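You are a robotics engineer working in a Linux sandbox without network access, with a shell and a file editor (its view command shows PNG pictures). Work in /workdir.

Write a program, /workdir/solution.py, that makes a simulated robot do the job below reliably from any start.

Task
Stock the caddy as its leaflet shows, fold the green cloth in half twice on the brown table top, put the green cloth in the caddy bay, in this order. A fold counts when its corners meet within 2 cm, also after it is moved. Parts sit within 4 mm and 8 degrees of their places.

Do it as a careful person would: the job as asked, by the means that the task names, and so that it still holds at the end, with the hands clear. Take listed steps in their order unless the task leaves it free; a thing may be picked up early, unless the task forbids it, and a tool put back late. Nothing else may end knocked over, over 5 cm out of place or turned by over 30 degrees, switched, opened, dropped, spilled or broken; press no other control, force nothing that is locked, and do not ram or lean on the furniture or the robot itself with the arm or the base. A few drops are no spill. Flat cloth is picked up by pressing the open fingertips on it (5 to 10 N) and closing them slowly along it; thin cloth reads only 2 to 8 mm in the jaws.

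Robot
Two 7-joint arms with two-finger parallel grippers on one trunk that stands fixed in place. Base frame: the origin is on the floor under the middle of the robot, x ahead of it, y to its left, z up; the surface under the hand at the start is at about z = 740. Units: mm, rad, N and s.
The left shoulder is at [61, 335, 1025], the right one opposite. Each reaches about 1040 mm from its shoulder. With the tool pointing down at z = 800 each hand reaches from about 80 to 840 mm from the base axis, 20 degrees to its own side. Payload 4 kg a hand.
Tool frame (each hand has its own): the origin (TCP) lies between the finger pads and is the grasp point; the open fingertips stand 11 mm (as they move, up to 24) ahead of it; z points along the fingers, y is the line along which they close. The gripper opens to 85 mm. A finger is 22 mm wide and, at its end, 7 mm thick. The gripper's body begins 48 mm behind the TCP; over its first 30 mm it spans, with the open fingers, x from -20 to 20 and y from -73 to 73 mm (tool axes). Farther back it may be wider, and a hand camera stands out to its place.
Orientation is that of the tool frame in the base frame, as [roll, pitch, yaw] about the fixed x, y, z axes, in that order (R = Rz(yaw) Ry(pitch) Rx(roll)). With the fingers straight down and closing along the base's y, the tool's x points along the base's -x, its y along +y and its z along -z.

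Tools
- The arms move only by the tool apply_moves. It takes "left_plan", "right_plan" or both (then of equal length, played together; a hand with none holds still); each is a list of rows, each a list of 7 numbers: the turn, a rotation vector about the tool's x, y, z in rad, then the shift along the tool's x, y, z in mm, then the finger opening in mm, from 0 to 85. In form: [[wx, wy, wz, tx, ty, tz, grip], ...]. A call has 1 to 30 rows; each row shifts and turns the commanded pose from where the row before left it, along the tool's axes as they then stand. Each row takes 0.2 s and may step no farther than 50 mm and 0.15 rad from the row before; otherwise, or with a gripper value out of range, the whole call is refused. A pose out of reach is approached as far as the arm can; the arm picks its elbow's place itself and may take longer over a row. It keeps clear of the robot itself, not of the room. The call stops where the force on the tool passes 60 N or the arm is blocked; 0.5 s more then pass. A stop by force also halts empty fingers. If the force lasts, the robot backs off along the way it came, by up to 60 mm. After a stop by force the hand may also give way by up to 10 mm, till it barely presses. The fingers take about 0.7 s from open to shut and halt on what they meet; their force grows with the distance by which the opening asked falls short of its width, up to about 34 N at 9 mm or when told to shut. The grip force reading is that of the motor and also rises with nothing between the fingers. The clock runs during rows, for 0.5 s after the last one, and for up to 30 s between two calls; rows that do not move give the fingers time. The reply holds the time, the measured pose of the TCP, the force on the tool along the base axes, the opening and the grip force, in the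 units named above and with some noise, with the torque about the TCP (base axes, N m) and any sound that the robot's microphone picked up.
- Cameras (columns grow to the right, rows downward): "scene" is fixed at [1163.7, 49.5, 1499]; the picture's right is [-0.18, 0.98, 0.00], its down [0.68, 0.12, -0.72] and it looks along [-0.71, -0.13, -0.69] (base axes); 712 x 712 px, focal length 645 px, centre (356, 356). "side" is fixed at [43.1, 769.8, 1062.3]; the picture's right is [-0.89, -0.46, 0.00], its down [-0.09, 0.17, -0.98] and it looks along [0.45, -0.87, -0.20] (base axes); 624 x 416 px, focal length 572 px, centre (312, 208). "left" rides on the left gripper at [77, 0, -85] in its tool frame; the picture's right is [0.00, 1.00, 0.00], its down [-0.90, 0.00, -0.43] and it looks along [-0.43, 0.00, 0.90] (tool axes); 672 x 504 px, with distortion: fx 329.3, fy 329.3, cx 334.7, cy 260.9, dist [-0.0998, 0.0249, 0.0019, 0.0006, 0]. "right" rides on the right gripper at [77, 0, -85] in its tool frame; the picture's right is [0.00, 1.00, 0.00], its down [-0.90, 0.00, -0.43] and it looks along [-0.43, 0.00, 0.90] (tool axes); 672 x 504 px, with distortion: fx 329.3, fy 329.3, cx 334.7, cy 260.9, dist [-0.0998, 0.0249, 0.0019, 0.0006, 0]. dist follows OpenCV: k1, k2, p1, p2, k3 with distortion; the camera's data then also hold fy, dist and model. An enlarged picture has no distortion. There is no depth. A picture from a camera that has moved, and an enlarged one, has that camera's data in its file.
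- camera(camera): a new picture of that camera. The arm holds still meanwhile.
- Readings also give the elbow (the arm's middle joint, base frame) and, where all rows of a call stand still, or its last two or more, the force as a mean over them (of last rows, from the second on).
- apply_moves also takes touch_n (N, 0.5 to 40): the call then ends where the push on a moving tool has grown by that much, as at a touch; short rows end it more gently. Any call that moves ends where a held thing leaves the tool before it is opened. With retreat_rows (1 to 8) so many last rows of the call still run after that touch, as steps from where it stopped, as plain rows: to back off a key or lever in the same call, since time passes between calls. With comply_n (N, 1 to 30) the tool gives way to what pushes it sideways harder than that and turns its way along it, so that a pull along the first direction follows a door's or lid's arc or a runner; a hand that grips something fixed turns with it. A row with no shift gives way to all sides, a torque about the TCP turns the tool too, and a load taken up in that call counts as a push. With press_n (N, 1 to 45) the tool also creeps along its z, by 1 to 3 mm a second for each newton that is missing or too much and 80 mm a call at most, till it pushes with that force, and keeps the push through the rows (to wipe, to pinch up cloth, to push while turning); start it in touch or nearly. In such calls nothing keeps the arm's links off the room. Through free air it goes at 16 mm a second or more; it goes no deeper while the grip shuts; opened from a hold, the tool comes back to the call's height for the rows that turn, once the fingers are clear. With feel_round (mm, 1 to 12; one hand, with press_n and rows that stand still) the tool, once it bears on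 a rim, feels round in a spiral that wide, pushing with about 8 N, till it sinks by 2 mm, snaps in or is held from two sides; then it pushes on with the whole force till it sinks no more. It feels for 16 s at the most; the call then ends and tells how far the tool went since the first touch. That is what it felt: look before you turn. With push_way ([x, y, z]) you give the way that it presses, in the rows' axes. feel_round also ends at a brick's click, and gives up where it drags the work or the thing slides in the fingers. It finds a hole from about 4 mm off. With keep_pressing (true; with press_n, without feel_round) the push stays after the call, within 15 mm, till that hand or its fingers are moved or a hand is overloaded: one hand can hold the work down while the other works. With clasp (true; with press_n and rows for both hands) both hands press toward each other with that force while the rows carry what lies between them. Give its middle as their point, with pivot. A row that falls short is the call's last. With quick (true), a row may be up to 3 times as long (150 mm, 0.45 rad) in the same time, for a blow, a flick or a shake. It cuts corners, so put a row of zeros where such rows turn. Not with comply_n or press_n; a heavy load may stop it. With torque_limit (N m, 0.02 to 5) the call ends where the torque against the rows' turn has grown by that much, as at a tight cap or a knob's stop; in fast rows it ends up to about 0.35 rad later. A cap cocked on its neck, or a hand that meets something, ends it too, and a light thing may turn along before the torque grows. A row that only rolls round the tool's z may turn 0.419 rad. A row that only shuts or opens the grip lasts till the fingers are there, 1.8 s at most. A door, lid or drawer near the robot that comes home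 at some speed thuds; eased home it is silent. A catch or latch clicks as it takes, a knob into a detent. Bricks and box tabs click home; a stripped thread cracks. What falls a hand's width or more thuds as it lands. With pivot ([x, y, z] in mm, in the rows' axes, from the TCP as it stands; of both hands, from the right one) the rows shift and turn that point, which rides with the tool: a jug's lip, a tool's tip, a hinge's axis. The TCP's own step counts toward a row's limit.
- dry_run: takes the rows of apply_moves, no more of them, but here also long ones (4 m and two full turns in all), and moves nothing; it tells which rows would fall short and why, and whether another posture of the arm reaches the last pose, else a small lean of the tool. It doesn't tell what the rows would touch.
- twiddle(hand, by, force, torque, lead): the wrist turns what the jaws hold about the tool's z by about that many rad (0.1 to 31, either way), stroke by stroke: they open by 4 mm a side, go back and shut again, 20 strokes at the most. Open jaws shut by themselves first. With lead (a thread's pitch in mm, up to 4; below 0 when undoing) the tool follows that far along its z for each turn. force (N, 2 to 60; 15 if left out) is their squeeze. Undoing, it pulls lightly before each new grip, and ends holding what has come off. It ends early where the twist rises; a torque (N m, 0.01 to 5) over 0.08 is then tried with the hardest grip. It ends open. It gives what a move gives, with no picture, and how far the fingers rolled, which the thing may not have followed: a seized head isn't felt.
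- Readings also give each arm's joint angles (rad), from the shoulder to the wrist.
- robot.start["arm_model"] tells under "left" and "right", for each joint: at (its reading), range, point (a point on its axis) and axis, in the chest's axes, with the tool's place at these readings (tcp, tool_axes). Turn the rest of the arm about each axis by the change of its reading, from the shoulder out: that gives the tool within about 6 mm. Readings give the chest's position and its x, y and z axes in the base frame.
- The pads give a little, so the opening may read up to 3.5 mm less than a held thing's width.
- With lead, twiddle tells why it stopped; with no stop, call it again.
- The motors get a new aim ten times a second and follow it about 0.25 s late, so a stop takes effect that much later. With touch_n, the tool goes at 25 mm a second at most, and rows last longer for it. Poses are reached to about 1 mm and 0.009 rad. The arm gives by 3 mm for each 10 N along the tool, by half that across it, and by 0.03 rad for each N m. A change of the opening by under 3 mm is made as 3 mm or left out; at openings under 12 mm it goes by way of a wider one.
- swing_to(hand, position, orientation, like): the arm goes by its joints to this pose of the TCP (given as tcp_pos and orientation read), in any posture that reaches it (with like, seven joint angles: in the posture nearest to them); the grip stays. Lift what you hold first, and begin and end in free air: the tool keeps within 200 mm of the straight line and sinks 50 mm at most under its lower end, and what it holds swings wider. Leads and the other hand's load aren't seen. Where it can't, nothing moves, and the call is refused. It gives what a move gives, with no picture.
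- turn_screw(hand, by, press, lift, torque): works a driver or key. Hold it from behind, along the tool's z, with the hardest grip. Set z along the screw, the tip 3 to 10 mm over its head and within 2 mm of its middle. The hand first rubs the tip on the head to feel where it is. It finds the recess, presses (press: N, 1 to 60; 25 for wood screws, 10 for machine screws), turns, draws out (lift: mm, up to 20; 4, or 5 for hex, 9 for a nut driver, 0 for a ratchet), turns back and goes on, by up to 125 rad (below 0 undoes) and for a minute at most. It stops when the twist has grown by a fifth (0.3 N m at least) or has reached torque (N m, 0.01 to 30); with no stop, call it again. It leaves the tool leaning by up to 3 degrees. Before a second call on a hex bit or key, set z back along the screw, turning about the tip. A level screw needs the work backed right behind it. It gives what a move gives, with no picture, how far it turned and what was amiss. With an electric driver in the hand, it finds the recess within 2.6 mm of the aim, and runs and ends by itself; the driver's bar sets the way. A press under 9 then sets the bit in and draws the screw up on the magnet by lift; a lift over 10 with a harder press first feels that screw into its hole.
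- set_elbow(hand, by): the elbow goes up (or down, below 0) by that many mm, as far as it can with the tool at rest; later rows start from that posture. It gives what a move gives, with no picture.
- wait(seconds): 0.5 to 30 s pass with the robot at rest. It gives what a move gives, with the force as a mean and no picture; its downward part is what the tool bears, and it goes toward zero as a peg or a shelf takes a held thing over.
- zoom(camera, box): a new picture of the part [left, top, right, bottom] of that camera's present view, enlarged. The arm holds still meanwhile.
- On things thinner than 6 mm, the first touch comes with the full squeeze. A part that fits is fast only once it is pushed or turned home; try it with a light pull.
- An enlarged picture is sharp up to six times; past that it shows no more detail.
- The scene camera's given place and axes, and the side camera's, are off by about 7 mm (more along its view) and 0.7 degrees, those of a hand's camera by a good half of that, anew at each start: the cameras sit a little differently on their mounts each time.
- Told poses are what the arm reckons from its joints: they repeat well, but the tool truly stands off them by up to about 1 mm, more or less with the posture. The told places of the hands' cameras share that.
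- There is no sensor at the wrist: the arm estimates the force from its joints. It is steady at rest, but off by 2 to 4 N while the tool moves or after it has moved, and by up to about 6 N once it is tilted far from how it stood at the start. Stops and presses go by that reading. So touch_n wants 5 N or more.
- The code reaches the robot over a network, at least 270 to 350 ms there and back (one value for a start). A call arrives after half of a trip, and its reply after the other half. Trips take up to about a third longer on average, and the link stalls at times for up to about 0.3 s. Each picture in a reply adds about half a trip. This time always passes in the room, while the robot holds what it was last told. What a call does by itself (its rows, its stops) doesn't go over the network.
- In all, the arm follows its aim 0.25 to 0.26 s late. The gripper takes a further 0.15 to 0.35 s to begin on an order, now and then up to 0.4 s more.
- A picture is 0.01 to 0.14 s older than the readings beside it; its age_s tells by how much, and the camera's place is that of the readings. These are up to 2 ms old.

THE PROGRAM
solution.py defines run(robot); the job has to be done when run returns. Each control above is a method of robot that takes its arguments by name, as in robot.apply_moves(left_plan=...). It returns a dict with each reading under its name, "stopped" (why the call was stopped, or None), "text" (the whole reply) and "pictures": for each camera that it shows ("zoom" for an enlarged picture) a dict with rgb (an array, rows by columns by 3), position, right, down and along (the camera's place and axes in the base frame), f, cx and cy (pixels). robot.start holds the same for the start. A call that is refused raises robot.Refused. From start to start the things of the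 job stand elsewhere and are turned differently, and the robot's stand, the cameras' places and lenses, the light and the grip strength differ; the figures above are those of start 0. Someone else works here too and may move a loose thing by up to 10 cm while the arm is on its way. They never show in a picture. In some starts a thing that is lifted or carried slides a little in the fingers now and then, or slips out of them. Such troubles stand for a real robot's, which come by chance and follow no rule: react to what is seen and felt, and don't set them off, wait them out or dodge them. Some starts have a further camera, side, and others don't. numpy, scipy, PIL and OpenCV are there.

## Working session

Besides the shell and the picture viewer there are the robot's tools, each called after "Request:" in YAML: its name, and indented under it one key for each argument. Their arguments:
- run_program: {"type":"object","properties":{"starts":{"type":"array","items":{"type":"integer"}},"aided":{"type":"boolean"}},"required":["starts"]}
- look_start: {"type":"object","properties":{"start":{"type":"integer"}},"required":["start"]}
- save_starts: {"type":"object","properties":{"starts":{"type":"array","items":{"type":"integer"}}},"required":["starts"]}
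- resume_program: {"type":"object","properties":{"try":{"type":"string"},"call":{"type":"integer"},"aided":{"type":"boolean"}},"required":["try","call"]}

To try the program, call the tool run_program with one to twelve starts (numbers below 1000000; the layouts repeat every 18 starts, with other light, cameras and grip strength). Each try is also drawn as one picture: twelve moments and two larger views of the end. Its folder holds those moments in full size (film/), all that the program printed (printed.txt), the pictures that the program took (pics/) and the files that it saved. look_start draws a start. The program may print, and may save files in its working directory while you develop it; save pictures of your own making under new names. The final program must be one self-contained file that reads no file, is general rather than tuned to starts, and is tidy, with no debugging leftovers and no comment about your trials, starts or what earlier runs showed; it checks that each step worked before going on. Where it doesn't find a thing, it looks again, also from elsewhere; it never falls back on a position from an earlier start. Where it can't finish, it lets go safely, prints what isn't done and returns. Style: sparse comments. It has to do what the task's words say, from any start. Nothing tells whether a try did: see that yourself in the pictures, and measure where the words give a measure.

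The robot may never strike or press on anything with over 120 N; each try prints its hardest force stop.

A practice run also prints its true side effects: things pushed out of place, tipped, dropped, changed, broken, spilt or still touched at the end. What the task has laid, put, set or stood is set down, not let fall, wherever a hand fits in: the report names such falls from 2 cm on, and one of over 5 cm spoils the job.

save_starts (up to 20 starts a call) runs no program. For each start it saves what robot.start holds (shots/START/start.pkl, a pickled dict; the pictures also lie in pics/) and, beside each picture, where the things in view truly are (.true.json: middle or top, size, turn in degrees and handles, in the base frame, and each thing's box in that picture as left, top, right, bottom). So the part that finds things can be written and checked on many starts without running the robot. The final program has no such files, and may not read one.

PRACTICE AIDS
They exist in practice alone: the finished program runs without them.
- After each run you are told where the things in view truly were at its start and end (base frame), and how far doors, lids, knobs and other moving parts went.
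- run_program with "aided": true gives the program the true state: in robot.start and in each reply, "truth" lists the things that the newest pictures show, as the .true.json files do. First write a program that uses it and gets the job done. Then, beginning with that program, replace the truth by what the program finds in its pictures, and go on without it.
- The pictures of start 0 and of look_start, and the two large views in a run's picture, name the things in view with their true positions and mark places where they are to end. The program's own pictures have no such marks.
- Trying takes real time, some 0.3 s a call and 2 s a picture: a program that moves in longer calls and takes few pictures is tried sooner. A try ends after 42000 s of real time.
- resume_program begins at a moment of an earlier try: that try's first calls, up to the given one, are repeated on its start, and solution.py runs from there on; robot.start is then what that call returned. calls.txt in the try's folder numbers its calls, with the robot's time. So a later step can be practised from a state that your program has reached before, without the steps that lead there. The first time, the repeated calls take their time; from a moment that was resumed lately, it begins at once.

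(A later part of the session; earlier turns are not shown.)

```bash
cd /workdir && cat src/g_fold.py src/h_main.py
```

```text
# ---------------------------------------------------------------- folding

def edgewise(turn, pitch, skew, roll=0):
    """Axes of a hand that points along `turn` and down by `pitch`, with one finger over the other."""
    return (rotation(turn * Z) @ rotation(pitch * Y) @ rotation(-roll * X) @ rotation(skew * Z)
            @ rotation(-np.pi / 2 * Y) @ attitude(-np.pi / 2))


class Folding:
    """Folds the cloth with its free edges toward the table's front edge, where a finger gets under all layers.

    `away` and `left` are the table's axes; `origin` lies on the front edge, in line with the caddy's left side."""
    SLANT, INSET = 0.17, 50

    def __init__(self, rig, stocking):
        self.rig, self.stocking = rig, stocking
        self.origin, self.away, self.left, self.turn = None, X, Y, 0.0
        self.place, self.two_layers = None, None

    def point(self, away, left, z):
        return at(self.origin + away * self.away + left * self.left, z)

    def own(self, points):
        return (points - self.origin) @ rotation(self.turn * Z)

    def note_edge(self, point, normal):
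        self.away, self.left, self.turn = normal, np.cross(Z, normal), angle_of(normal)
        corners = [self.stocking.caddy.point(*np.multiply(Caddy.HALF, s), 0) for s in product((-1, 1), repeat=2)]
        self.origin = at(point, 0) + self.left * max((corner - point) @ self.left for corner in corners)

    def find(self, height):
        """Brings the left camera over the cloth and gives its picture."""
        arm = self.rig.left
        places = [at((600, y), TABLE) for y in (150, 400, -100)]
        if self.place is None:
            self.place = spot_cloth(self.rig.fixed_views())
        if arm.grip < 85:
            arm.go(dict(grip=85))
        for _ in range(6):
            place = places[0] if self.place is None else self.place
            view = arm.look_at(place, self.turn + np.pi, height)
            self.place = spot_cloth([view])
            if self.place is None:
                places.append(places.pop(0))
            elif dist(self.place, place) < 45:
                return view
        raise Failed('the cloth was not found')

    def survey(self):
        """Pictures of the flat cloth from three sides set the left camera's mount. Gives a Sheet and the corners."""
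        arm, view = self.rig.left, self.find(470)
        sheet = Sheet(view, self.place)
        views = [arm.look_at(sheet.centre, sheet.turn() + k * np.pi / 2, 470) for k in (1, 3)]
        corners = calibrate_on_cloth([sheet] + [Sheet(v, self.place) for v in views], arm.mount)
        if corners is not None and AIDED(self.rig): note('cloth', (corners - true_corners(self.rig))[:, :2].ravel(), arm.mount * [1, 1, 1, 57, 57, 57])  #dev
        edge = front_edge([view, *views], self.place)
        if corners is None or edge is None:
            raise Mishap("the flat cloth and the table's edge could not be measured")
        self.note_edge(*edge)
        return Sheet(view, self.place), corners

    def measure(self, layers):
        """The folded cloth's outline and corners, once it is seen to have the size that so many layers make."""
        for height in (320, 360, 420):
            sheet = Sheet(self.find(height), self.place, TABLE + 4)
            corners = sheet.corners(self.turn)
            note('seen', layers, sheet.area, self.own(corners)[:, :2].ravel())  #dev
            if np.isfinite(corners).all() and 0.85 < sheet.area * layers / CLOTH.prod() < 1.25:
                return sheet, corners
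        raise Failed(f'the cloth does not lie in {layers} even layers')

    def retried(self, step, tries=4):
        """Runs a step that takes hold of the cloth; after a mishap it lets go and begins it again."""
        for left_over in reversed(range(tries)):
            try:
                return step(left_over)
            except Mishap as mishap:
                note('MISHAP', mishap); self.rig.fixed_views()  #dev
                if not left_over:
                    raise
                self.rig.withdraw()

    def pinch(self, arms, opening, force, still=None):
        """Presses the open fingertips on the cloth and closes them along it; the finger toward `still` stays put."""
        self.rig.play({arm: [[0] * 6 + [opening]] * 3 for arm in arms}, press_n=force)
        widths = [*np.linspace(opening, 12, int((opening - 12) / 6) + 2), 0]
        plans = {}
        for arm in arms:
            side = 0 if still is None else np.sign(arm.axes[:, 1] @ still)
            plans[arm] = [[0, 0, 0, 0, side * (a - b) / 2, tip_reach(a) - tip_reach(b) - 0.01, b]
                          for a, b in zip(widths, widths[1:])] + [[0] * 7] * 3
        self.rig.play(plans, press_n=force)
        for a in arms: note('pinch', a.name, a.position, 'F', a.read('contact_force'), 'w', a.width, a.read('finger_force'))  #dev
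        self.rig.play({arm: [[0, 0, 0, 0, 0, -force, 0]] for arm in arms})

    def check_held(self, arms):
        if min(arm.width for arm in arms) < 1.2:
            raise Mishap('the cloth is not in the jaws')

    def take_middle(self, _):
        """Both hands pinch the middle line. Gives their poses for laying it down, and where the strip will lie."""
        rig, left, right = self.rig, self.rig.left, self.rig.right
        sheet, corners = self.survey()
        across, sides = unit(corners[2:].mean(0) - corners[:2].mean(0)), {left: 1, right: -1}
        # The far half comes to lie on top, and needs a little more length.
        middle = corners.mean(0) - 2.5 * np.cross(across, Z)
        grips = {arm: sheet.edge(middle, s * across) - 32 * s * across for arm, s in sides.items()}
        crease, half = self.point(137, 250 - 137 * self.SLANT, 0), dist(*grips.values()) / 2
        turn = self.turn - self.SLANT
        inward, along = heading(turn), heading(turn + np.pi / 2)
        out = next((out for out in np.arange(0, 0.6, 0.1) if right.reaches(at(grips[right], 800), -np.pi / 2, -out * across)
                    and right.reaches(at(crease - half * along, 800), -np.pi / 2, 0.25 * inward - out * along)), 0.6)
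        outs = {left: 0, right: out}
        note('plan', out, crease)  #dev
        for arm in sides:
            lean = -outs[arm] * across
            arm.fly(arm.pulled_in(at(grips[arm], 860) + 100 * lean, lean), angle_of(-across), lean, grip=45)
        if not all(sheet.unmoved(arm.look(), grips[arm], 170) for arm in sides):
            raise Mishap('the cloth is not where it was')
        rig.go({arm: [dict(tip=at(grips[arm], z + 11 * outs[arm])) for z in (770, 745)] for arm in sides})
        self.pinch(sides, 45, 7)
        self.check_held(sides)
        rig.go({arm: [dict(by=28 * Z)] for arm in sides}, step=25)
        self.check_held(sides)
        path = ((215, 900), (215, 890), (170, 868), (135, 852), (66, 793), (0, 744))
        return {arm: [dict(tip=at(crease - short * inward + s * (half - 11 * outs[arm]) * along, z), yaw=turn - np.pi / 2,
                           lean=0.25 * inward - outs[arm] * along) for short, z in path]
                for arm, s in sides.items()}, crease - 76 * inward

    def first_fold(self):
        """Lifts the middle line till the halves hang together, and lays them down, drawing away from the robot."""
        rig = self.rig
        rig.right.park()
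        paths, self.place = self.retried(self.take_middle)
        rig.go(paths, step=20)
        rig.go({arm: [dict(grip=25)] for arm in paths})
        inward = heading(self.turn - self.SLANT)
        rig.go({arm: [dict(by=35 * Z + 12 * inward), dict(by=60 * Z - 25 * inward)] for arm in paths}, step=35)
        gaps(rig, 'fold1')  #dev
        rig.right.park()
        self.measure(2)

    def bring_out(self, layers, inset, slant, least, most):
        """Slides the folded cloth till its near edge stands out over the table's by `least` to `most`.

        That is measured `inset` from its left end or, if below 0, from its right. Gives the outline, corners and point."""
        arm = self.rig.left
        for _ in range(6):
            sheet, corners = self.measure(layers)
            askew = wrap(sheet.turn() - self.turn + slant, np.pi / 2)
            turn = self.turn - slant + askew
            inward, along = heading(turn), heading(turn + np.pi / 2)
            point = sheet.edge(corners[3 if inset > 0 else 0] + 40 * inward - inset * along, -inward)
            overhang = -self.own(point)[0]
            note('  overhang', round(overhang, 1), round(askew, 2))  #dev
            if least < overhang < most and abs(askew) < 0.13:
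                return sheet, corners, point
            lever = max(46, overhang + 20) * inward - np.sign(inset) * 41 * along
            shift = (overhang - (least + most) / 2) * self.away
            arm.fly(at(point + lever, 830), turn + np.pi, grip=85)
            arm.go(dict(tip=at(point + lever, 760)), dict(tip=at(point + lever, TABLE + layers + 0.5)), step=20)
            self.rig.play({arm: [[0] * 6 + [85]] * 3}, press_n=5)
            note('  slide', shift, 'z', arm.position[2], arm.read('contact_force'))  #dev
            end = at(point + shift + rotation(-askew * Z) @ lever, arm.position[2])
            arm.go(dict(to=end, yaw=turn - askew + np.pi), step=6, turn=0.03, rest=2, press_n=5)
            note('  slid', arm.position - end, arm.read('contact_force'))  #dev
            self.rig.play({arm: [[0, 0, 0, 0, 0, -8, 85]]})
            arm.go(dict(by=60 * Z), step=20)
            gaps(self.rig, 'pushed')  #dev
            self.place = self.place + shift
        raise Failed("the cloth could not be slid over the table's edge")

    def clamp(self, sheet, point, turn, skew):
        """The right hand scoops up the edge that stands out at this point and shuts on it. Gives the fingertips' place."""
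        arm, side = self.rig.right, self.own(point)[1]
        axes = edgewise(turn, 0.45, skew)
        tip = self.point(-1.5 - 11 * abs(axes[:, 0] @ self.away), side, 745.5)

        def lower_finger(back, z, pitch, grip):
            up = rotation(turn * Z) @ rotation(pitch * Y) @ Z
            return dict(tip=at(tip - back * self.away, z) + grip / 2 * up, axes=edgewise(turn, pitch, skew), grip=grip)

        arm.fly(arm.pulled_in(at(tip - 30 * self.away, CRUISE + 30)), turn - np.pi / 2, grip=85)
        if not sheet.unmoved(arm.look(), point, 110):
            raise Mishap('the cloth is not where it was')
        arm.go(lower_finger(50, 765, 0.85, 85), lower_finger(43, 704, 0.58, 85))
        arm.go(lower_finger(2, 704, 0.45, 85), step=12)
        arm.look()  #dev
        arm.go(*[lower_finger(2, 743 - 0.7 * max(grip - 30, 0), 0.45, grip) for grip in range(78, 11, -6)],
               dict(tip=tip, grip=0), rest=5)
        note('  jaws', arm.width, arm.read('finger_force'), arm.read('contact_force'), arm.position + 24 * arm.axes[:, 2] - tip, AIDED(self.rig) and self.own(true_corners(self.rig))[:, :2].ravel(), self.own(tip))  #dev
        gaps(self.rig, 'clamped'); arm.look()  #dev
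        self.check_held([arm])
        return tip

    def take_end(self, _):
        """The right hand clamps the strip's two right corners, the left pinches that end. Gives their way across."""
        left, right, inset = self.rig.left, self.rig.right, 41
        sheet, corners, point = self.bring_out(2, -24, self.SLANT, 12, 38)
        across, middle = unit(corners[3] - corners[0]), (corners[0] + corners[3]) / 2
        inward = np.cross(across, Z)
        turn, skew = angle_of(inward), -0.42 if corners[3][1] < 230 else -0.55
        held = sheet.edge(middle + 108 * inward, -across) + inset * across
        start = held - (inset + 21) / 2 * across
        left.fly(at(start + 40 * inward + 240 * across, 930), turn + np.pi, grip=inset + 21)
        tip = self.clamp(sheet, point, turn, skew)
        self.two_layers = min(right.width, 2.8)
        left.go(dict(to=at(start, 830)), dict(tip=at(start, 749), lean=-0.04 * across))
        self.pinch([left], inset + 21, 10, across)
        self.check_held([left, right])
        self.place = corners[3] + 76 * inward - 91 * across
        paths = {left: [], right: []}
        for share, z, lean, roll in ((0.05, 27, -0.05, 0.25), (0.225, 82, 0, 0.9), (0.425, 118, 0, 1.5), (0.575, 118, 0.24, 2),
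                                     (0.8, 75, 0.48, 2.6), (0.96, 27, 0.6, 3), (1, 14, 0.6, np.pi)):
            # The top layers settle a little toward the robot, and the pinched end a little short.
            shifts = [share * ((2 * (middle - p) @ across + extra) * across + 6 * inward) for p, extra in ((held, 8), (tip, 0))]
            paths[left].append(dict(tip=at(held + shifts[0], 743 + z), lean=lean * across))
            paths[right].append(dict(tip=at(tip + shifts[1], 745 + 1.12 * z),
                                     axes=edgewise(turn, 0.45 + 0.2 * np.sin(roll), skew, roll)))
        return paths, turn

    def second_fold(self):
        """Turns the strip's right end over onto its left end."""
        rig, left, right = self.rig, self.rig.left, self.rig.right
        paths, turn = self.retried(self.take_end)
        across = heading(turn + np.pi / 2)
        rig.go(paths, step=20)
        gaps(rig, 'down')  #dev
        left.go(dict(grip=20))
        left.go(dict(by=35 * across + 15 * Z), dict(by=10 * across + 100 * Z), step=15)
        right.go(dict(grip=16, by=2 * Z), rest=2)
        right.go(dict(by=-38 * right.axes[:, 2]), step=10)
        gaps(rig, 'fold2'); right.look()  #dev
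        up = self.point(-10, 70 - self.origin[1], 880)
        right.go(dict(by=60 * Z), *[dict(tip=up, axes=edgewise(turn, 1.35 - 0.17 * k, 0, 0.7 * k)) for k in (3, 2, 1, 0)])
        right.park()
        self.measure(4)

    def take_pile(self, left_over):
        """The right hand clamps all four layers near the corners. Gives the fingertips' place and the hand's skew."""
        arm, more = self.rig.right, 3 * (3 - left_over)
        sheet, _, point = self.bring_out(4, self.INSET, 0, 21 + more, 31 + more)
        self.rig.left.park()
        skew = np.arcsin(max(point[1] - 170, self.stocking.caddy.bay[0] - 620, 0) / 334)
        tip = self.clamp(sheet, point, self.turn, skew)
        if left_over and not 1.3 < arm.width - self.two_layers < 5:
            raise Mishap('the four layers are not flat in the jaws')
        return tip, skew

    def stow(self):
        """Lets the pile hang from its free edges, turns it along the bay, and draws it in over the right wall."""
        rig, arm, length = self.rig, self.rig.right, 127
        tip, skew = self.retried(self.take_pile)
        side = self.own(tip)[1]

        def hold(tip, tilt, turn):
            return dict(tip=tip, axes=edgewise(turn, np.pi / 2 - tilt, skew))

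        def over_bay(left, z, tilt, share):
            caddy = self.stocking.caddy
            along = wrap(caddy.pose[2], np.pi)
            return hold(caddy.bay + rotation(along * Z) @ [share * (81 - self.INSET), left, z], tilt, along - np.pi / 2)

        arm.go(*[hold(self.point(0.9 * length * (1 - np.cos(a)), side, 746 + (length + 5) * np.sin(a)),
                      min(1.65 - a, 1.1), self.turn) for a in np.linspace(0.2, 1.5, 6)], step=20)
        start, entry = self.point(0.85 * length, side, 961), over_bay(170, 215, 0.1, 0.3)
        arm.go(hold(start + 0.1 * (entry['tip'] - start), 0.1, self.turn), step=20, rest=3)
        gaps(rig, 'hung')  #dev
        arm.go(entry, step=25, turn=0.1, rest=3)
        arm.go(over_bay(-122, 215, 0.1, 0.3), step=25, rest=3)
        self.check_held([arm])
        view = arm.look()
        if not self.stocking.refit([view]):
            self.stocking.refit([view], spot_caddy([view]))
        gaps(rig, 'over'); peek(rig, self.stocking.caddy.bay + 100 * Z, 190)  #dev
        arm.go(*[over_bay(*p) for p in ((-122, 215, 0.1, 0.3), (-122, 160, 0.1, 0.3), (-90, 125, 0.25, 0.5), (-50, 95, 0.45, 0.7),
                                        (0, 63, 0.55, 0.9), (45, 32, 0.55, 1), (length - 88, 14, 0.55, 1))], step=15)
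        gaps(rig, 'laid'); note('  force', arm.read('contact_force')); peek(rig, self.stocking.caddy.bay + 100 * Z, 190)  #dev
        arm.go(dict(grip=22), rest=2)
        arm.go(dict(by=-35 * arm.axes[:, 2]), dict(by=10 * Y + 70 * Z), step=12)
        gaps(rig, 'bay')  #dev
        arm.go(dict(grip=85))
        self.check_stowed()

    def check_stowed(self):
        caddy = self.stocking.caddy
        sheet = Sheet(self.rig.right.look_at(caddy.bay, np.pi, 320), caddy.bay, Caddy.FLOOR + 8)
        own = caddy.own(sheet.points) - caddy.own(caddy.bay)
        inside = (abs(own[:, :2]) < np.add([(Caddy.BAY[1] - Caddy.BAY[0]) / 2, Caddy.BAY[2]], 5)).all(1).mean()
        note('inbay', sheet.area, round(inside, 3), own.min(0), own.max(0))  #dev
        if inside < 0.95 or not 0.7 < 4 * sheet.area / CLOTH.prod() < 1.25:
            raise Failed('the cloth does not lie neatly in the bay')


def run(robot):
    rig = Rig(robot)
    stocking = Stocking(rig)
    folding = Folding(rig, stocking)
    steps = {'find the caddy': stocking.survey,
             **{f'seat the {part.name}': partial(stocking.stock, part) for part in stocking.parts},
             'fold the cloth once': folding.first_fold, 'fold it again': folding.second_fold,
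             'lay it in the bay': folding.stow}
    for number, step in enumerate(steps.values()):
        note('STEP', list(steps)[number], 't', rig.reading['time_s'], 'wall', round(time.time() - T0))  #dev
        try:
            step()
        except Exception as failure:
            import traceback; note('ERR', repr(failure), traceback.format_exc()); rig.fixed_views()  #dev
            print(f'Stopped, because {failure}. Not done: {", ".join(list(steps)[number:])}.')
            break
    try:
        rig.withdraw()
    except Failed as failure:
        print(f'The hands could not be parked, because {failure}.')
```

```bash
cd /workdir && cat src/a_head.py src/b_view.py src/c_caddy.py src/d_parts.py
```

```text
"""Stocks the caddy, folds the green cloth twice and lays it in the caddy's bay."""
from functools import partial
from itertools import product

import cv2
import numpy as np
from scipy.ndimage import maximum_filter1d
from scipy.optimize import least_squares
from scipy.spatial.transform import Rotation

X, Y, Z = np.eye(3)
TABLE = 740.0
HANDS = ('left', 'right')


class Failed(Exception):
    """The job cannot go on."""


class Mishap(Failed):
    """A step went wrong, and may be tried again."""


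def at(p, z):
    return np.array([p[0], p[1], z], float)


def unit(v):
    return v / np.linalg.norm(v)


def dist(p, q):
    return float(np.hypot(p[0] - q[0], p[1] - q[1]))


def heading(angle):
    return np.array([np.cos(angle), np.sin(angle), 0.0])


def angle_of(v):
    return float(np.arctan2(v[1], v[0]))


def wrap(angle, period=2 * np.pi):
    return (angle + period / 2) % period - period / 2


def rotation(vector):
    return cv2.Rodrigues(np.array(vector, float))[0]


def ring(n):
    a = np.arange(n) * 2 * np.pi / n
    return np.c_[np.cos(a), np.sin(a), 0 * a]


def tip_reach(grip):
    """How far the fingertips stand ahead of the TCP at this opening."""
    return float(np.interp(grip, [0, 15, 30, 40, 50, 55, 71, 85], [24, 23.9, 23.3, 22.1, 20.6, 19.8, 15.8, 11]))


# ---------------------------------------------------------------- pictures

# Colours, told by log(red / green), log(blue / green) and the log of the brightness against the picture's median.
TONES = {
    'red': lambda a, b, light: (a + b > 0.24) & (a > 0.4),
    'yellow': lambda a, b, light: (2 * a + b < -0.08) & (a > -0.08) & (b < -0.22),
    'grey': lambda a, b, light: (b - a > -0.3) & (b - a < 0.2) & (b > -0.2) & (a > -0.13) & (light < 0.05),
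    'blue': lambda a, b, light: (b - a > 0.27) & (b > 0.08),
    'green': lambda a, b, light: (a < -0.04) & (a + b < -0.17),
}
CONTRASTS = {'red': (1, -1.75, 0.75), 'yellow': (-0.6, 1.5, -1), 'grey': (-1, 0, 1), 'blue': (-1, 0, 1)}
MOUNT_SPREAD = np.array([3, 3, 7, 0.005, 0.005, 0.005])


class View:
    """A picture with its camera. `mount` is the camera's shift and turn from its told place."""

    def __init__(self, picture, mount=None, grip=None):
        self.rgb = picture['rgb'].astype(np.float32)
        self.told = np.array(picture['position'], float)
        self.axes = np.array([picture['right'], picture['down'], picture['along']], float).T
        self.focal = np.array([picture['f'], picture.get('fy', picture['f'])], float)
        self.centre = np.array([picture['cx'], picture['cy']], float)
        self.lens = np.array(picture.get('dist', np.zeros(5)), float)
        self.mount = np.zeros(6) if mount is None else mount
        self.clear = np.pad(np.ones(np.subtract(self.rgb.shape[:2], 4), bool), 2)
        if grip is not None:
            self.clear &= ~self.fingers(grip)
        r, g, b = np.log(cv2.GaussianBlur(self.rgb, (0, 0), 0.8) + 4).transpose(2, 0, 1)
        self.hues, self.shades, self.tones = (r - g, b - g, g - np.median(g)), 40 * np.log(self.rgb + 10), {}

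    def pose(self, mount=None):
        mount = self.mount if mount is None else mount
        return self.told + self.axes @ mount[:3], self.axes @ rotation(mount[3:])

    @property
    def eye(self):
        return self.pose()[0]

    def local(self, points):
        eye, axes = self.pose()
        return (np.asarray(points, float) - eye) @ axes

    def project(self, points):
        d = self.local(points)
        depth = np.maximum(d[..., 2], 1.0)
        x, y = d[..., 0] / depth, d[..., 1] / depth
        k1, k2, p1, p2, k3 = self.lens
        r = np.minimum(x * x + y * y, 3.0)
        x, y = x * k + 2 * p1 * x * y + p2 * (r + 2 * x * x), y * k + p1 * (r + 2 * y * y) + 2 * p2 * x * y
        return np.stack([x, y], -1) * self.focal + self.centre

    def ray(self, pixel):
        """The point one unit ahead of the camera, in its frame, that this pixel shows."""
        matrix = np.array([[self.focal[0], 0, self.centre[0]], [0, self.focal[1], self.centre[1]], [0, 0, 1]])
        return np.append(cv2.undistortPoints(np.array([[pixel]], float), matrix, self.lens), 1.0)

    def sample(self, points, image=None):
        """The picture's values at a two-dimensional array of points."""
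        uv = np.clip(self.project(points) - 0.5, -9, 9999).astype(np.float32)
        return cv2.remap(self.rgb if image is None else image, uv, None, cv2.INTER_LINEAR,
                         borderMode=cv2.BORDER_REPLICATE)

    def fingers(self, grip):
        """Mask of the pixels in which a hand camera sees the fingers, with some margin."""
        v, u = np.indices(self.rgb.shape[:2])
        right, down = (u - self.centre[0]) / self.focal[0], (v - self.centre[1]) / self.focal[1]
        right, down = (1 - self.lens[0] * (right ** 2 + down ** 2)) * np.array([right, down])
        inward, mask = np.maximum(0.902 * down + 0.431, 1e-6), False
        for gap in (64, 77, 90):
            y, z = abs(right) * gap / inward, (0.902 - 0.431 * down) * gap / inward - 85
            outer = grip / 2 + np.interp(z, [-45, -38, -10, 10], [70, 44, 30, 19])
            mask = mask | (z < tip_reach(grip) + 3) & (y > grip / 2 - 4) & (y < outer)
        return mask

    def shows(self, points):
        """Which points lie in the picture and not behind the hand's own fingers."""
        uv = np.clip(np.nan_to_num(self.project(points)), 0, np.subtract(self.clear.shape[::-1], 1)).astype(int)
        return self.clear[uv[..., 1], uv[..., 0]]

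    def hull(self, points):
        return cv2.convexHull(self.project(points).astype(np.float32))

    def hidden(self, points, covers):
        """Which points fall within the picture of one of these convex bodies, each given by points."""
        hulls = [self.hull(cover) for cover in covers if self.local(cover)[:, 2].min() > 40]
        return np.array([any(cv2.pointPolygonTest(hull, tuple(pixel), False) > 0 for hull in hulls)
                         for pixel in self.project(points)])

    def lift(self, local, z, mount=None):
        """Where the rays through points in the camera's frame meet the height z."""
        eye, axes = self.pose(mount)
        rays = local @ axes.T
        return eye + rays * ((z - eye[2]) / rays[..., 2])[..., None]

    def tone(self, name):
        """Mask of the pixels that have the named colour."""
        if name not in self.tones:
            self.tones[name] = TONES[name](*self.hues).astype(np.float32)
        return self.tones[name]

    def contrast(self, name):
        """A grey picture in which the named colour is bright against what surrounds it."""
        return self.rgb @ np.array(CONTRASTS[name], np.float32)

    def edges(self, points, normals, image, reach, least):
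        """Finds along each normal where a grey `image` falls, or a colour one changes, most steeply.

        Gives the hits and which of them are sound."""
        def fall(a, b):
            return a - b if image.ndim == 2 else np.linalg.norm(a - b, axis=-1)

        steps = np.linspace(-reach, reach, 41)
        line = points[:, None] + steps[:, None] * normals[:, None]
        values = cv2.GaussianBlur(self.sample(line, image), (9, 1), 1.6)
        slope = fall(values[:, :-2], values[:, 2:])
        best = np.clip(np.argmax(slope, 1), 1, 37)
        rows = np.arange(len(points))
        before, peak, after = (slope[rows, best + k] for k in (-1, 0, 1))
        nudge = np.clip((after - before) / (2 * np.maximum(2 * peak - before - after, 1e-6)), -1, 1)
        hits = points + ((best + nudge - 19) * reach / 20)[:, None] * normals
        drop = fall(values[rows, np.maximum(best - 7, 0)], values[rows, np.minimum(best + 9, 40)])
        return hits, (drop > least) & (best > 1) & (best < 37) & self.shows(hits)


def grid(low, high, pitch, z):
    """Points of a level grid, indexed [x, y]."""
    x, y = np.meshgrid(np.arange(low[0], high[0], pitch), np.arange(low[1], high[1], pitch), indexing='ij')
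    return np.stack([x, y, np.full(x.shape, float(z))], -1)


# ---------------------------------------------------------------- the caddy

class Caddy:
    """The caddy's place. Its own x runs from the block with the holes toward the bay."""
    HALF = (162.5, 100.0)
    BAY = (-86.8, 157.0, 94.4)
    FLOOR, BLOCK, RIM, PEG_TOP = 746.0, 762.0, 770.0, 807.0
    HOLES = ((-127.6, 60.1, 24.4), (-127.6, -62.0, 15.5))
    PEG = (-127.3, -6.0)

    def __init__(self, x, y, turn):
        self.pose = np.array([x, y, turn], float)
        self.centre = np.array([x, y, 0.0])
        self.axes = rotation([0, 0, turn])

    def point(self, x, y, z):
        return self.centre + self.axes @ [x, y, z]

    def own(self, points):
        return (np.asarray(points) - self.centre) @ self.axes

    @property
    def bay(self):
        return self.point((self.BAY[0] + self.BAY[1]) / 2, 0, self.FLOOR)

    def floor(self, point):
        """The height of what bears a thing at this place."""
        own = self.own(point)
        if max(abs(own[:2]) / self.HALF) > 1:
            return TABLE
        sunk = own[0] > self.BAY[0] or any(dist(own, hole) < hole[2] - 8 for hole in self.HOLES)
        return self.FLOOR if sunk else self.BLOCK

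    def outline(self, view):
        """Points on the border of the blue paint as the camera sees it, with their outward normals."""
        (length, width), (near, far, inner) = self.HALF, self.BAY
        sides = [((-length, -85), (-length, 85), (-1, 0), self.BLOCK), ((length, -85), (length, 85), (1, 0), self.RIM),
                 ((near, -70), (near, 70), (1, 0), self.RIM), ((far, -70), (far, 70), (-1, 0), self.RIM)]
        for s in (1, -1):
            sides += [((-75, s * width), (150, s * width), (0, s), self.RIM),
                      ((-155, s * width), (-105, s * width), (0, s), self.BLOCK),
                      ((-65, s * inner), (135, s * inner), (0, -s), self.RIM)]
        rows = [[*p, *n, top, self.FLOOR] for a, b, n, top in sides for p in np.linspace(a, b, 12)]
        rows += [[x + r * n[0], y + r * n[1], -n[0], -n[1], self.BLOCK, self.BLOCK]
                 for x, y, r in self.HOLES for n in ring(32)]
        rows = np.array(rows)
        points, normals = rows[:, :2] @ self.axes.T[:2] + self.centre, rows[:, 2:4] @ self.axes.T[:2]
        facing = ((view.told - points) * normals).sum(1) > 0
        points[:, 2] = np.where(facing, rows[:, 5], rows[:, 4])
        return points + normals * view.local(points)[:, 2:] * 0.2 / view.focal[0], normals


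def spot_caddy(views):
    """Matches the caddy's plan against the blue in the pictures."""
    cells = grid((200, -750), (1050, 600), 4, 764)
    blue = sum(v.sample(cells, v.tone('blue')) * v.shows(cells) for v in views).astype(np.float32)
    patch = grid((-216, -216), (217, 217), 4, 0)
    best = (0, None)
    for turn in np.arange(0, 2 * np.pi, 0.06):
        x, y = np.moveaxis(Caddy(0, 0, turn).own(patch)[..., :2], -1, 0)
        outside = np.maximum(abs(x) - Caddy.HALF[0], abs(y) - Caddy.HALF[1])
        paint = (outside < 4) & ((outside > -11) | (x < Caddy.BAY[0]))
        kernel = paint - 0.6 * (~paint & (outside < 22))
        score = cv2.filter2D(blue, -1, (kernel / paint.sum()).astype(np.float32), borderType=cv2.BORDER_CONSTANT)
        k = np.unravel_index(np.argmax(score), score.shape)
        if score[k] > best[0]:
            best = (score[k], Caddy(*cells[k][:2], turn))
    return best[1] if best[0] > 0.3 else None


def fit_caddy(caddy, views, reaches, mount=None, covers=()):
    """Snaps the caddy to the pictures' edges, and with it the camera's `mount` if given. None if it won't fit."""
    free = 3 if mount is None else 9
    images = [v.contrast('blue') for v in views]
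    for reach in reaches:
        found, expected = [], 0
        for view, image in zip(views, images):
            points, normals = caddy.outline(view)
            shown = view.shows(points) & ~view.hidden(points, covers)
            hits, sound = view.edges(points, normals, image, reach, 18)
            sound &= shown
            expected += ((normals[shown] @ caddy.axes)[:, :2] ** 2).sum(0)
            found.append((view, view.local(hits[sound]), caddy.own(points[sound]), normals[sound] @ caddy.axes))
        if sum(len(f[1]) for f in found) < 20:
            return None

        def misses(x):
            trial, shift = Caddy(*x[:3]), None if mount is None else x[3:]
            return np.concatenate([((trial.own(v.lift(rays, p[:, 2], shift)) - p) * n).sum(1)
                                   for v, rays, p, n in found] + [x[3:] / MOUNT_SPREAD[:free - 3]] * 4)

        start = caddy.pose if mount is None else np.r_[caddy.pose, mount]
        fit = least_squares(misses, start, loss='cauchy', f_scale=reach / 6,
                            x_scale=np.r_[3, 3, 0.02, MOUNT_SPREAD][:free])
        caddy = Caddy(*fit.x[:3])
        if mount is not None:
            mount[:] = fit.x[3:]
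    normals = np.concatenate([f[3] for f in found])
    agreeing = (normals[abs(fit.fun[:len(normals)]) < 1.2, :2] ** 2).sum(0)
    return caddy if np.all(agreeing > np.maximum(0.55 * expected, 4)) else None


# ---------------------------------------------------------------- the parts

class Part:
    """A round part. Its mark is the cylinder (colour, radius, from and to what height) by which it is seen."""

    def __init__(self, name, radius, height, mark, hold, seat):
        self.name, self.radius, self.height = name, radius, height
        self.tone, self.mark = mark[0], mark[1:]
        self.mark_middle, self.hold, self.seat = (mark[2] + mark[3]) / 2, hold, seat
        self.reversible = seat[2] == Caddy.BLOCK
        self.entry = Caddy.PEG_TOP if self.reversible else Caddy.BLOCK
        self.foot, self.axis, self.in_camera, self.seated = None, Z, None, False

    def rims(self, foot, axis, mark=None):
        radius, low, high = mark or self.mark
        a = unit(np.cross(axis, X if abs(axis[0]) < 0.7 else Y))
        rim = radius * ring(48) @ np.array([a, np.cross(axis, a), axis])
        return np.r_[foot + low * axis + rim, foot + high * axis + rim]

    def body(self, foot, axis, margin=0):
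        return self.rims(foot, axis, (self.radius + margin, -margin, self.height + margin))

    @property
    def standing(self):
        return self.axis[2] > 0.96


def leaflet_parts():
    """The parts in the order of the leaflet's steps, each with its seat in the caddy."""
    return [Part('filler tub', 24.5, 42, ('red', 24.4, 34.2, 41.7), 25, (*Caddy.HOLES[0][:2], Caddy.FLOOR)),
            Part('roller sleeve', 17, 76, ('yellow', 16.7, 1.7, 76.1), 44, (*Caddy.PEG, Caddy.BLOCK)),
            Part('stain bottle', 14.5, 66, ('grey', 10.4, 51.3, 66), 24, (*Caddy.HOLES[1][:2], Caddy.FLOOR))]


def fit_part(view, part, placing, spread, reaches=(5, 2.5, 1.5)):
    """Fits the mark's silhouette; placing(x) gives (foot, axis). Gives them and the share of the edge that agrees."""
    ways, axes, x = ring(60), view.pose()[1], np.zeros(len(spread))

    def extremes(x):
        rims = part.rims(*placing(x))
        d = view.local(rims)
        out = d / d[:, 2:] @ ways.T
        return rims[out.argmax(0)], out.max(0), d[:, 2].mean()

    for reach in reaches:
        points, _, depth = extremes(x)
        # The glossy cap has no steady colour of its own: close by, any edge will do.
        image = view.shades if part.tone == 'grey' and reach <= 3 else view.contrast(part.tone)
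        hits, sound = view.edges(points, ways @ axes.T, image, reach, 7)
        if sound.sum() < 12:
            return (*placing(x), 0.0)
        d = view.local(hits)
        seen = (d / d[:, 2:] * ways).sum(1)
        fit = least_squares(lambda x: np.r_[((extremes(x)[1] - seen) * depth)[sound], x / spread], x,
                            loss='cauchy', f_scale=reach / 5, x_scale=spread)
        x = fit.x
    agree = (abs(fit.fun[:sound.sum()]) < 0.5 + depth / 500).sum() / max(view.shows(points).sum(), 24)
    return (*placing(x), agree)


def guess_part(view, part, floor, leaning):
    """Poses (foot, axis) that would explain a blob of the mark's colour: leaning, or else standing or lying."""
    if leaning:
        axes = np.concatenate([np.sin(a) * ring(16) + np.cos(a) * Z for a in (0.35, 0.7, 1.0, 1.3)])
        stances = [(None, z, axes) for z in range(755, 840, 7)]
    else:
        stances = [(level, level + rise, axes) for level in (TABLE, Caddy.FLOOR, Caddy.BLOCK)
                   for rise, axes in ((part.mark_middle, [Z]), (part.radius, ring(36)))]
    mask = cv2.morphologyEx(view.tone(part.tone).astype(np.uint8), cv2.MORPH_OPEN, np.ones((3, 3)))
    for contour in cv2.findContours(mask, cv2.RETR_EXTERNAL, cv2.CHAIN_APPROX_SIMPLE)[0]:
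        blob = cv2.convexHull(contour).astype(np.float32) + 0.5
        m = cv2.moments(blob)
        if m['m00'] < 40 or cv2.contourArea(contour) < 0.5 * m['m00']:
            continue
        ray = view.ray([m['m10'] / m['m00'], m['m01'] / m['m00']])
        for level, z, axes in stances:
            mark = view.lift(ray, z)
            borne = max(map(floor, mark + 45 * ring(6))) > TABLE if leaning else floor(mark) == level
            if not (borne and 250 < mark[0] < 1050 and abs(mark[1]) < 750 and view.shows(mark)):
                continue
            for axis in axes:
                foot = mark - part.mark_middle * axis
                if leaning and not -4 < foot[2] - part.radius * np.hypot(*axis[:2]) - TABLE < 30:
                    continue
                shape = view.hull(part.rims(foot, axis))
                common = cv2.intersectConvexConvex(shape, blob)[0]
                if common > (0.35 if leaning else 0.5) * (cv2.contourArea(shape) + m['m00'] - common):
                    yield foot, axis


def evidence(view, part, foot, axis):
    """How much more of the mark's colour the picture has inside its silhouette than just round it."""
    shape = view.hull(part.rims(foot, axis))[:, 0] - 0.5
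    low = np.maximum(shape.min(0).astype(int) - 12, 0)
    high = np.maximum(shape.max(0).astype(int) + 13, 0)
    window = np.s_[low[1]:high[1], low[0]:high[0]]
    clear, colour = view.clear[window], view.tone(part.tone)[window]
    if not clear.any():
        return 0.0
    inside = cv2.fillConvexPoly(np.zeros(clear.shape, np.uint8), ((shape - low) * 16).astype(np.int32), 1, shift=4)
    around = clear & (cv2.dilate(inside, np.ones((17, 17))) > cv2.dilate(inside, np.ones((3, 3))))
    inside = clear & (inside > 0)
    if not around.any() or inside.sum() <= 0.4 * cv2.contourArea(shape):
        return 0.0
    return float(colour[inside].mean() - 1.5 * colour[around].mean())


def flanks(view, part, foot, axis):
    """How far the picture has an edge along both sides of the body, from 0 to 1."""
    side = unit(np.cross(axis, foot - view.eye))
    line = foot + np.linspace(0.08, 0.7, 12)[:, None] * part.height * axis
    share = 1.0
    for way in (side, -side):
        points = line[:, None] + (part.radius + np.linspace(-2.4, 2.4, 5))[:, None] * way
        shades = view.sample(points, view.shades)
        step = np.linalg.norm(shades[:, 2:] - shades[:, :-2], axis=-1).max(1)
        share *= np.mean(np.clip((step - 3) / 8, 0, 1) * view.shows(points[:, 2]))
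    return float(share)


def spot_part(views, part, floor):
    """The pose (foot, axis) on which two pictures from different places agree best, or None."""
    def colour(pose):
        scores = sorted(evidence(view, part, *pose) for view in views)
        return (scores[-1] + 2 * scores[-2]) / 3

    def merit(pose):
        return colour(pose) + np.mean([flanks(view, part, *pose) for view in views])

    def moved(pose, turn, shift=0):
        axis = rotation(turn) @ pose[1]
        return pose[0] + part.mark_middle * (pose[1] - axis) + shift, axis

    def guesses(leaning):
        return [pose for view in views for pose in guess_part(view, part, floor, leaning)]

    def polished(pose):
        for size, way in product((1, 1, 0.5, 0.5), np.eye(6) * np.repeat([0.12, 3], 3)):
            pose = max((moved(pose, k * way[:3], k * way[3:]) for k in (0, size, -size)), key=merit)
        return pose

    best = max(guesses(False), key=lambda pose: colour(pose) + 0.06 * pose[1][2], default=None)
    if best and not best[1][2]:
        best = max((moved(best, a * Z) for a in np.radians(range(0, 360, 5))), key=merit)
    if best: note('    flat', part.name[:6], best[1], round(colour(best), 2), round(merit(best), 2))  #dev
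    if not (best and (colour(best) > 0.62 if best[1][2] else merit(best) > 1.2)):
        likely = [pose for pose in guesses(True) if colour(pose) > 0.15]
        leaning = max(map(polished, sorted(likely, key=merit)[-5:]), key=merit, default=None)
        if leaning: note('    lean', part.name[:6], leaning[1], round(colour(leaning), 2), round(merit(leaning), 2))  #dev
        if leaning and merit(leaning) > 1.1 and leaning[1][2] < 0.96:
            best = leaning
        elif not best or colour(best) < 0.45 and merit(best) < 1.0:
            return None
    return moved(best, np.pi * Z) if part.reversible and best[1][1] > 0 and best[1][2] < 0.1 else best
```

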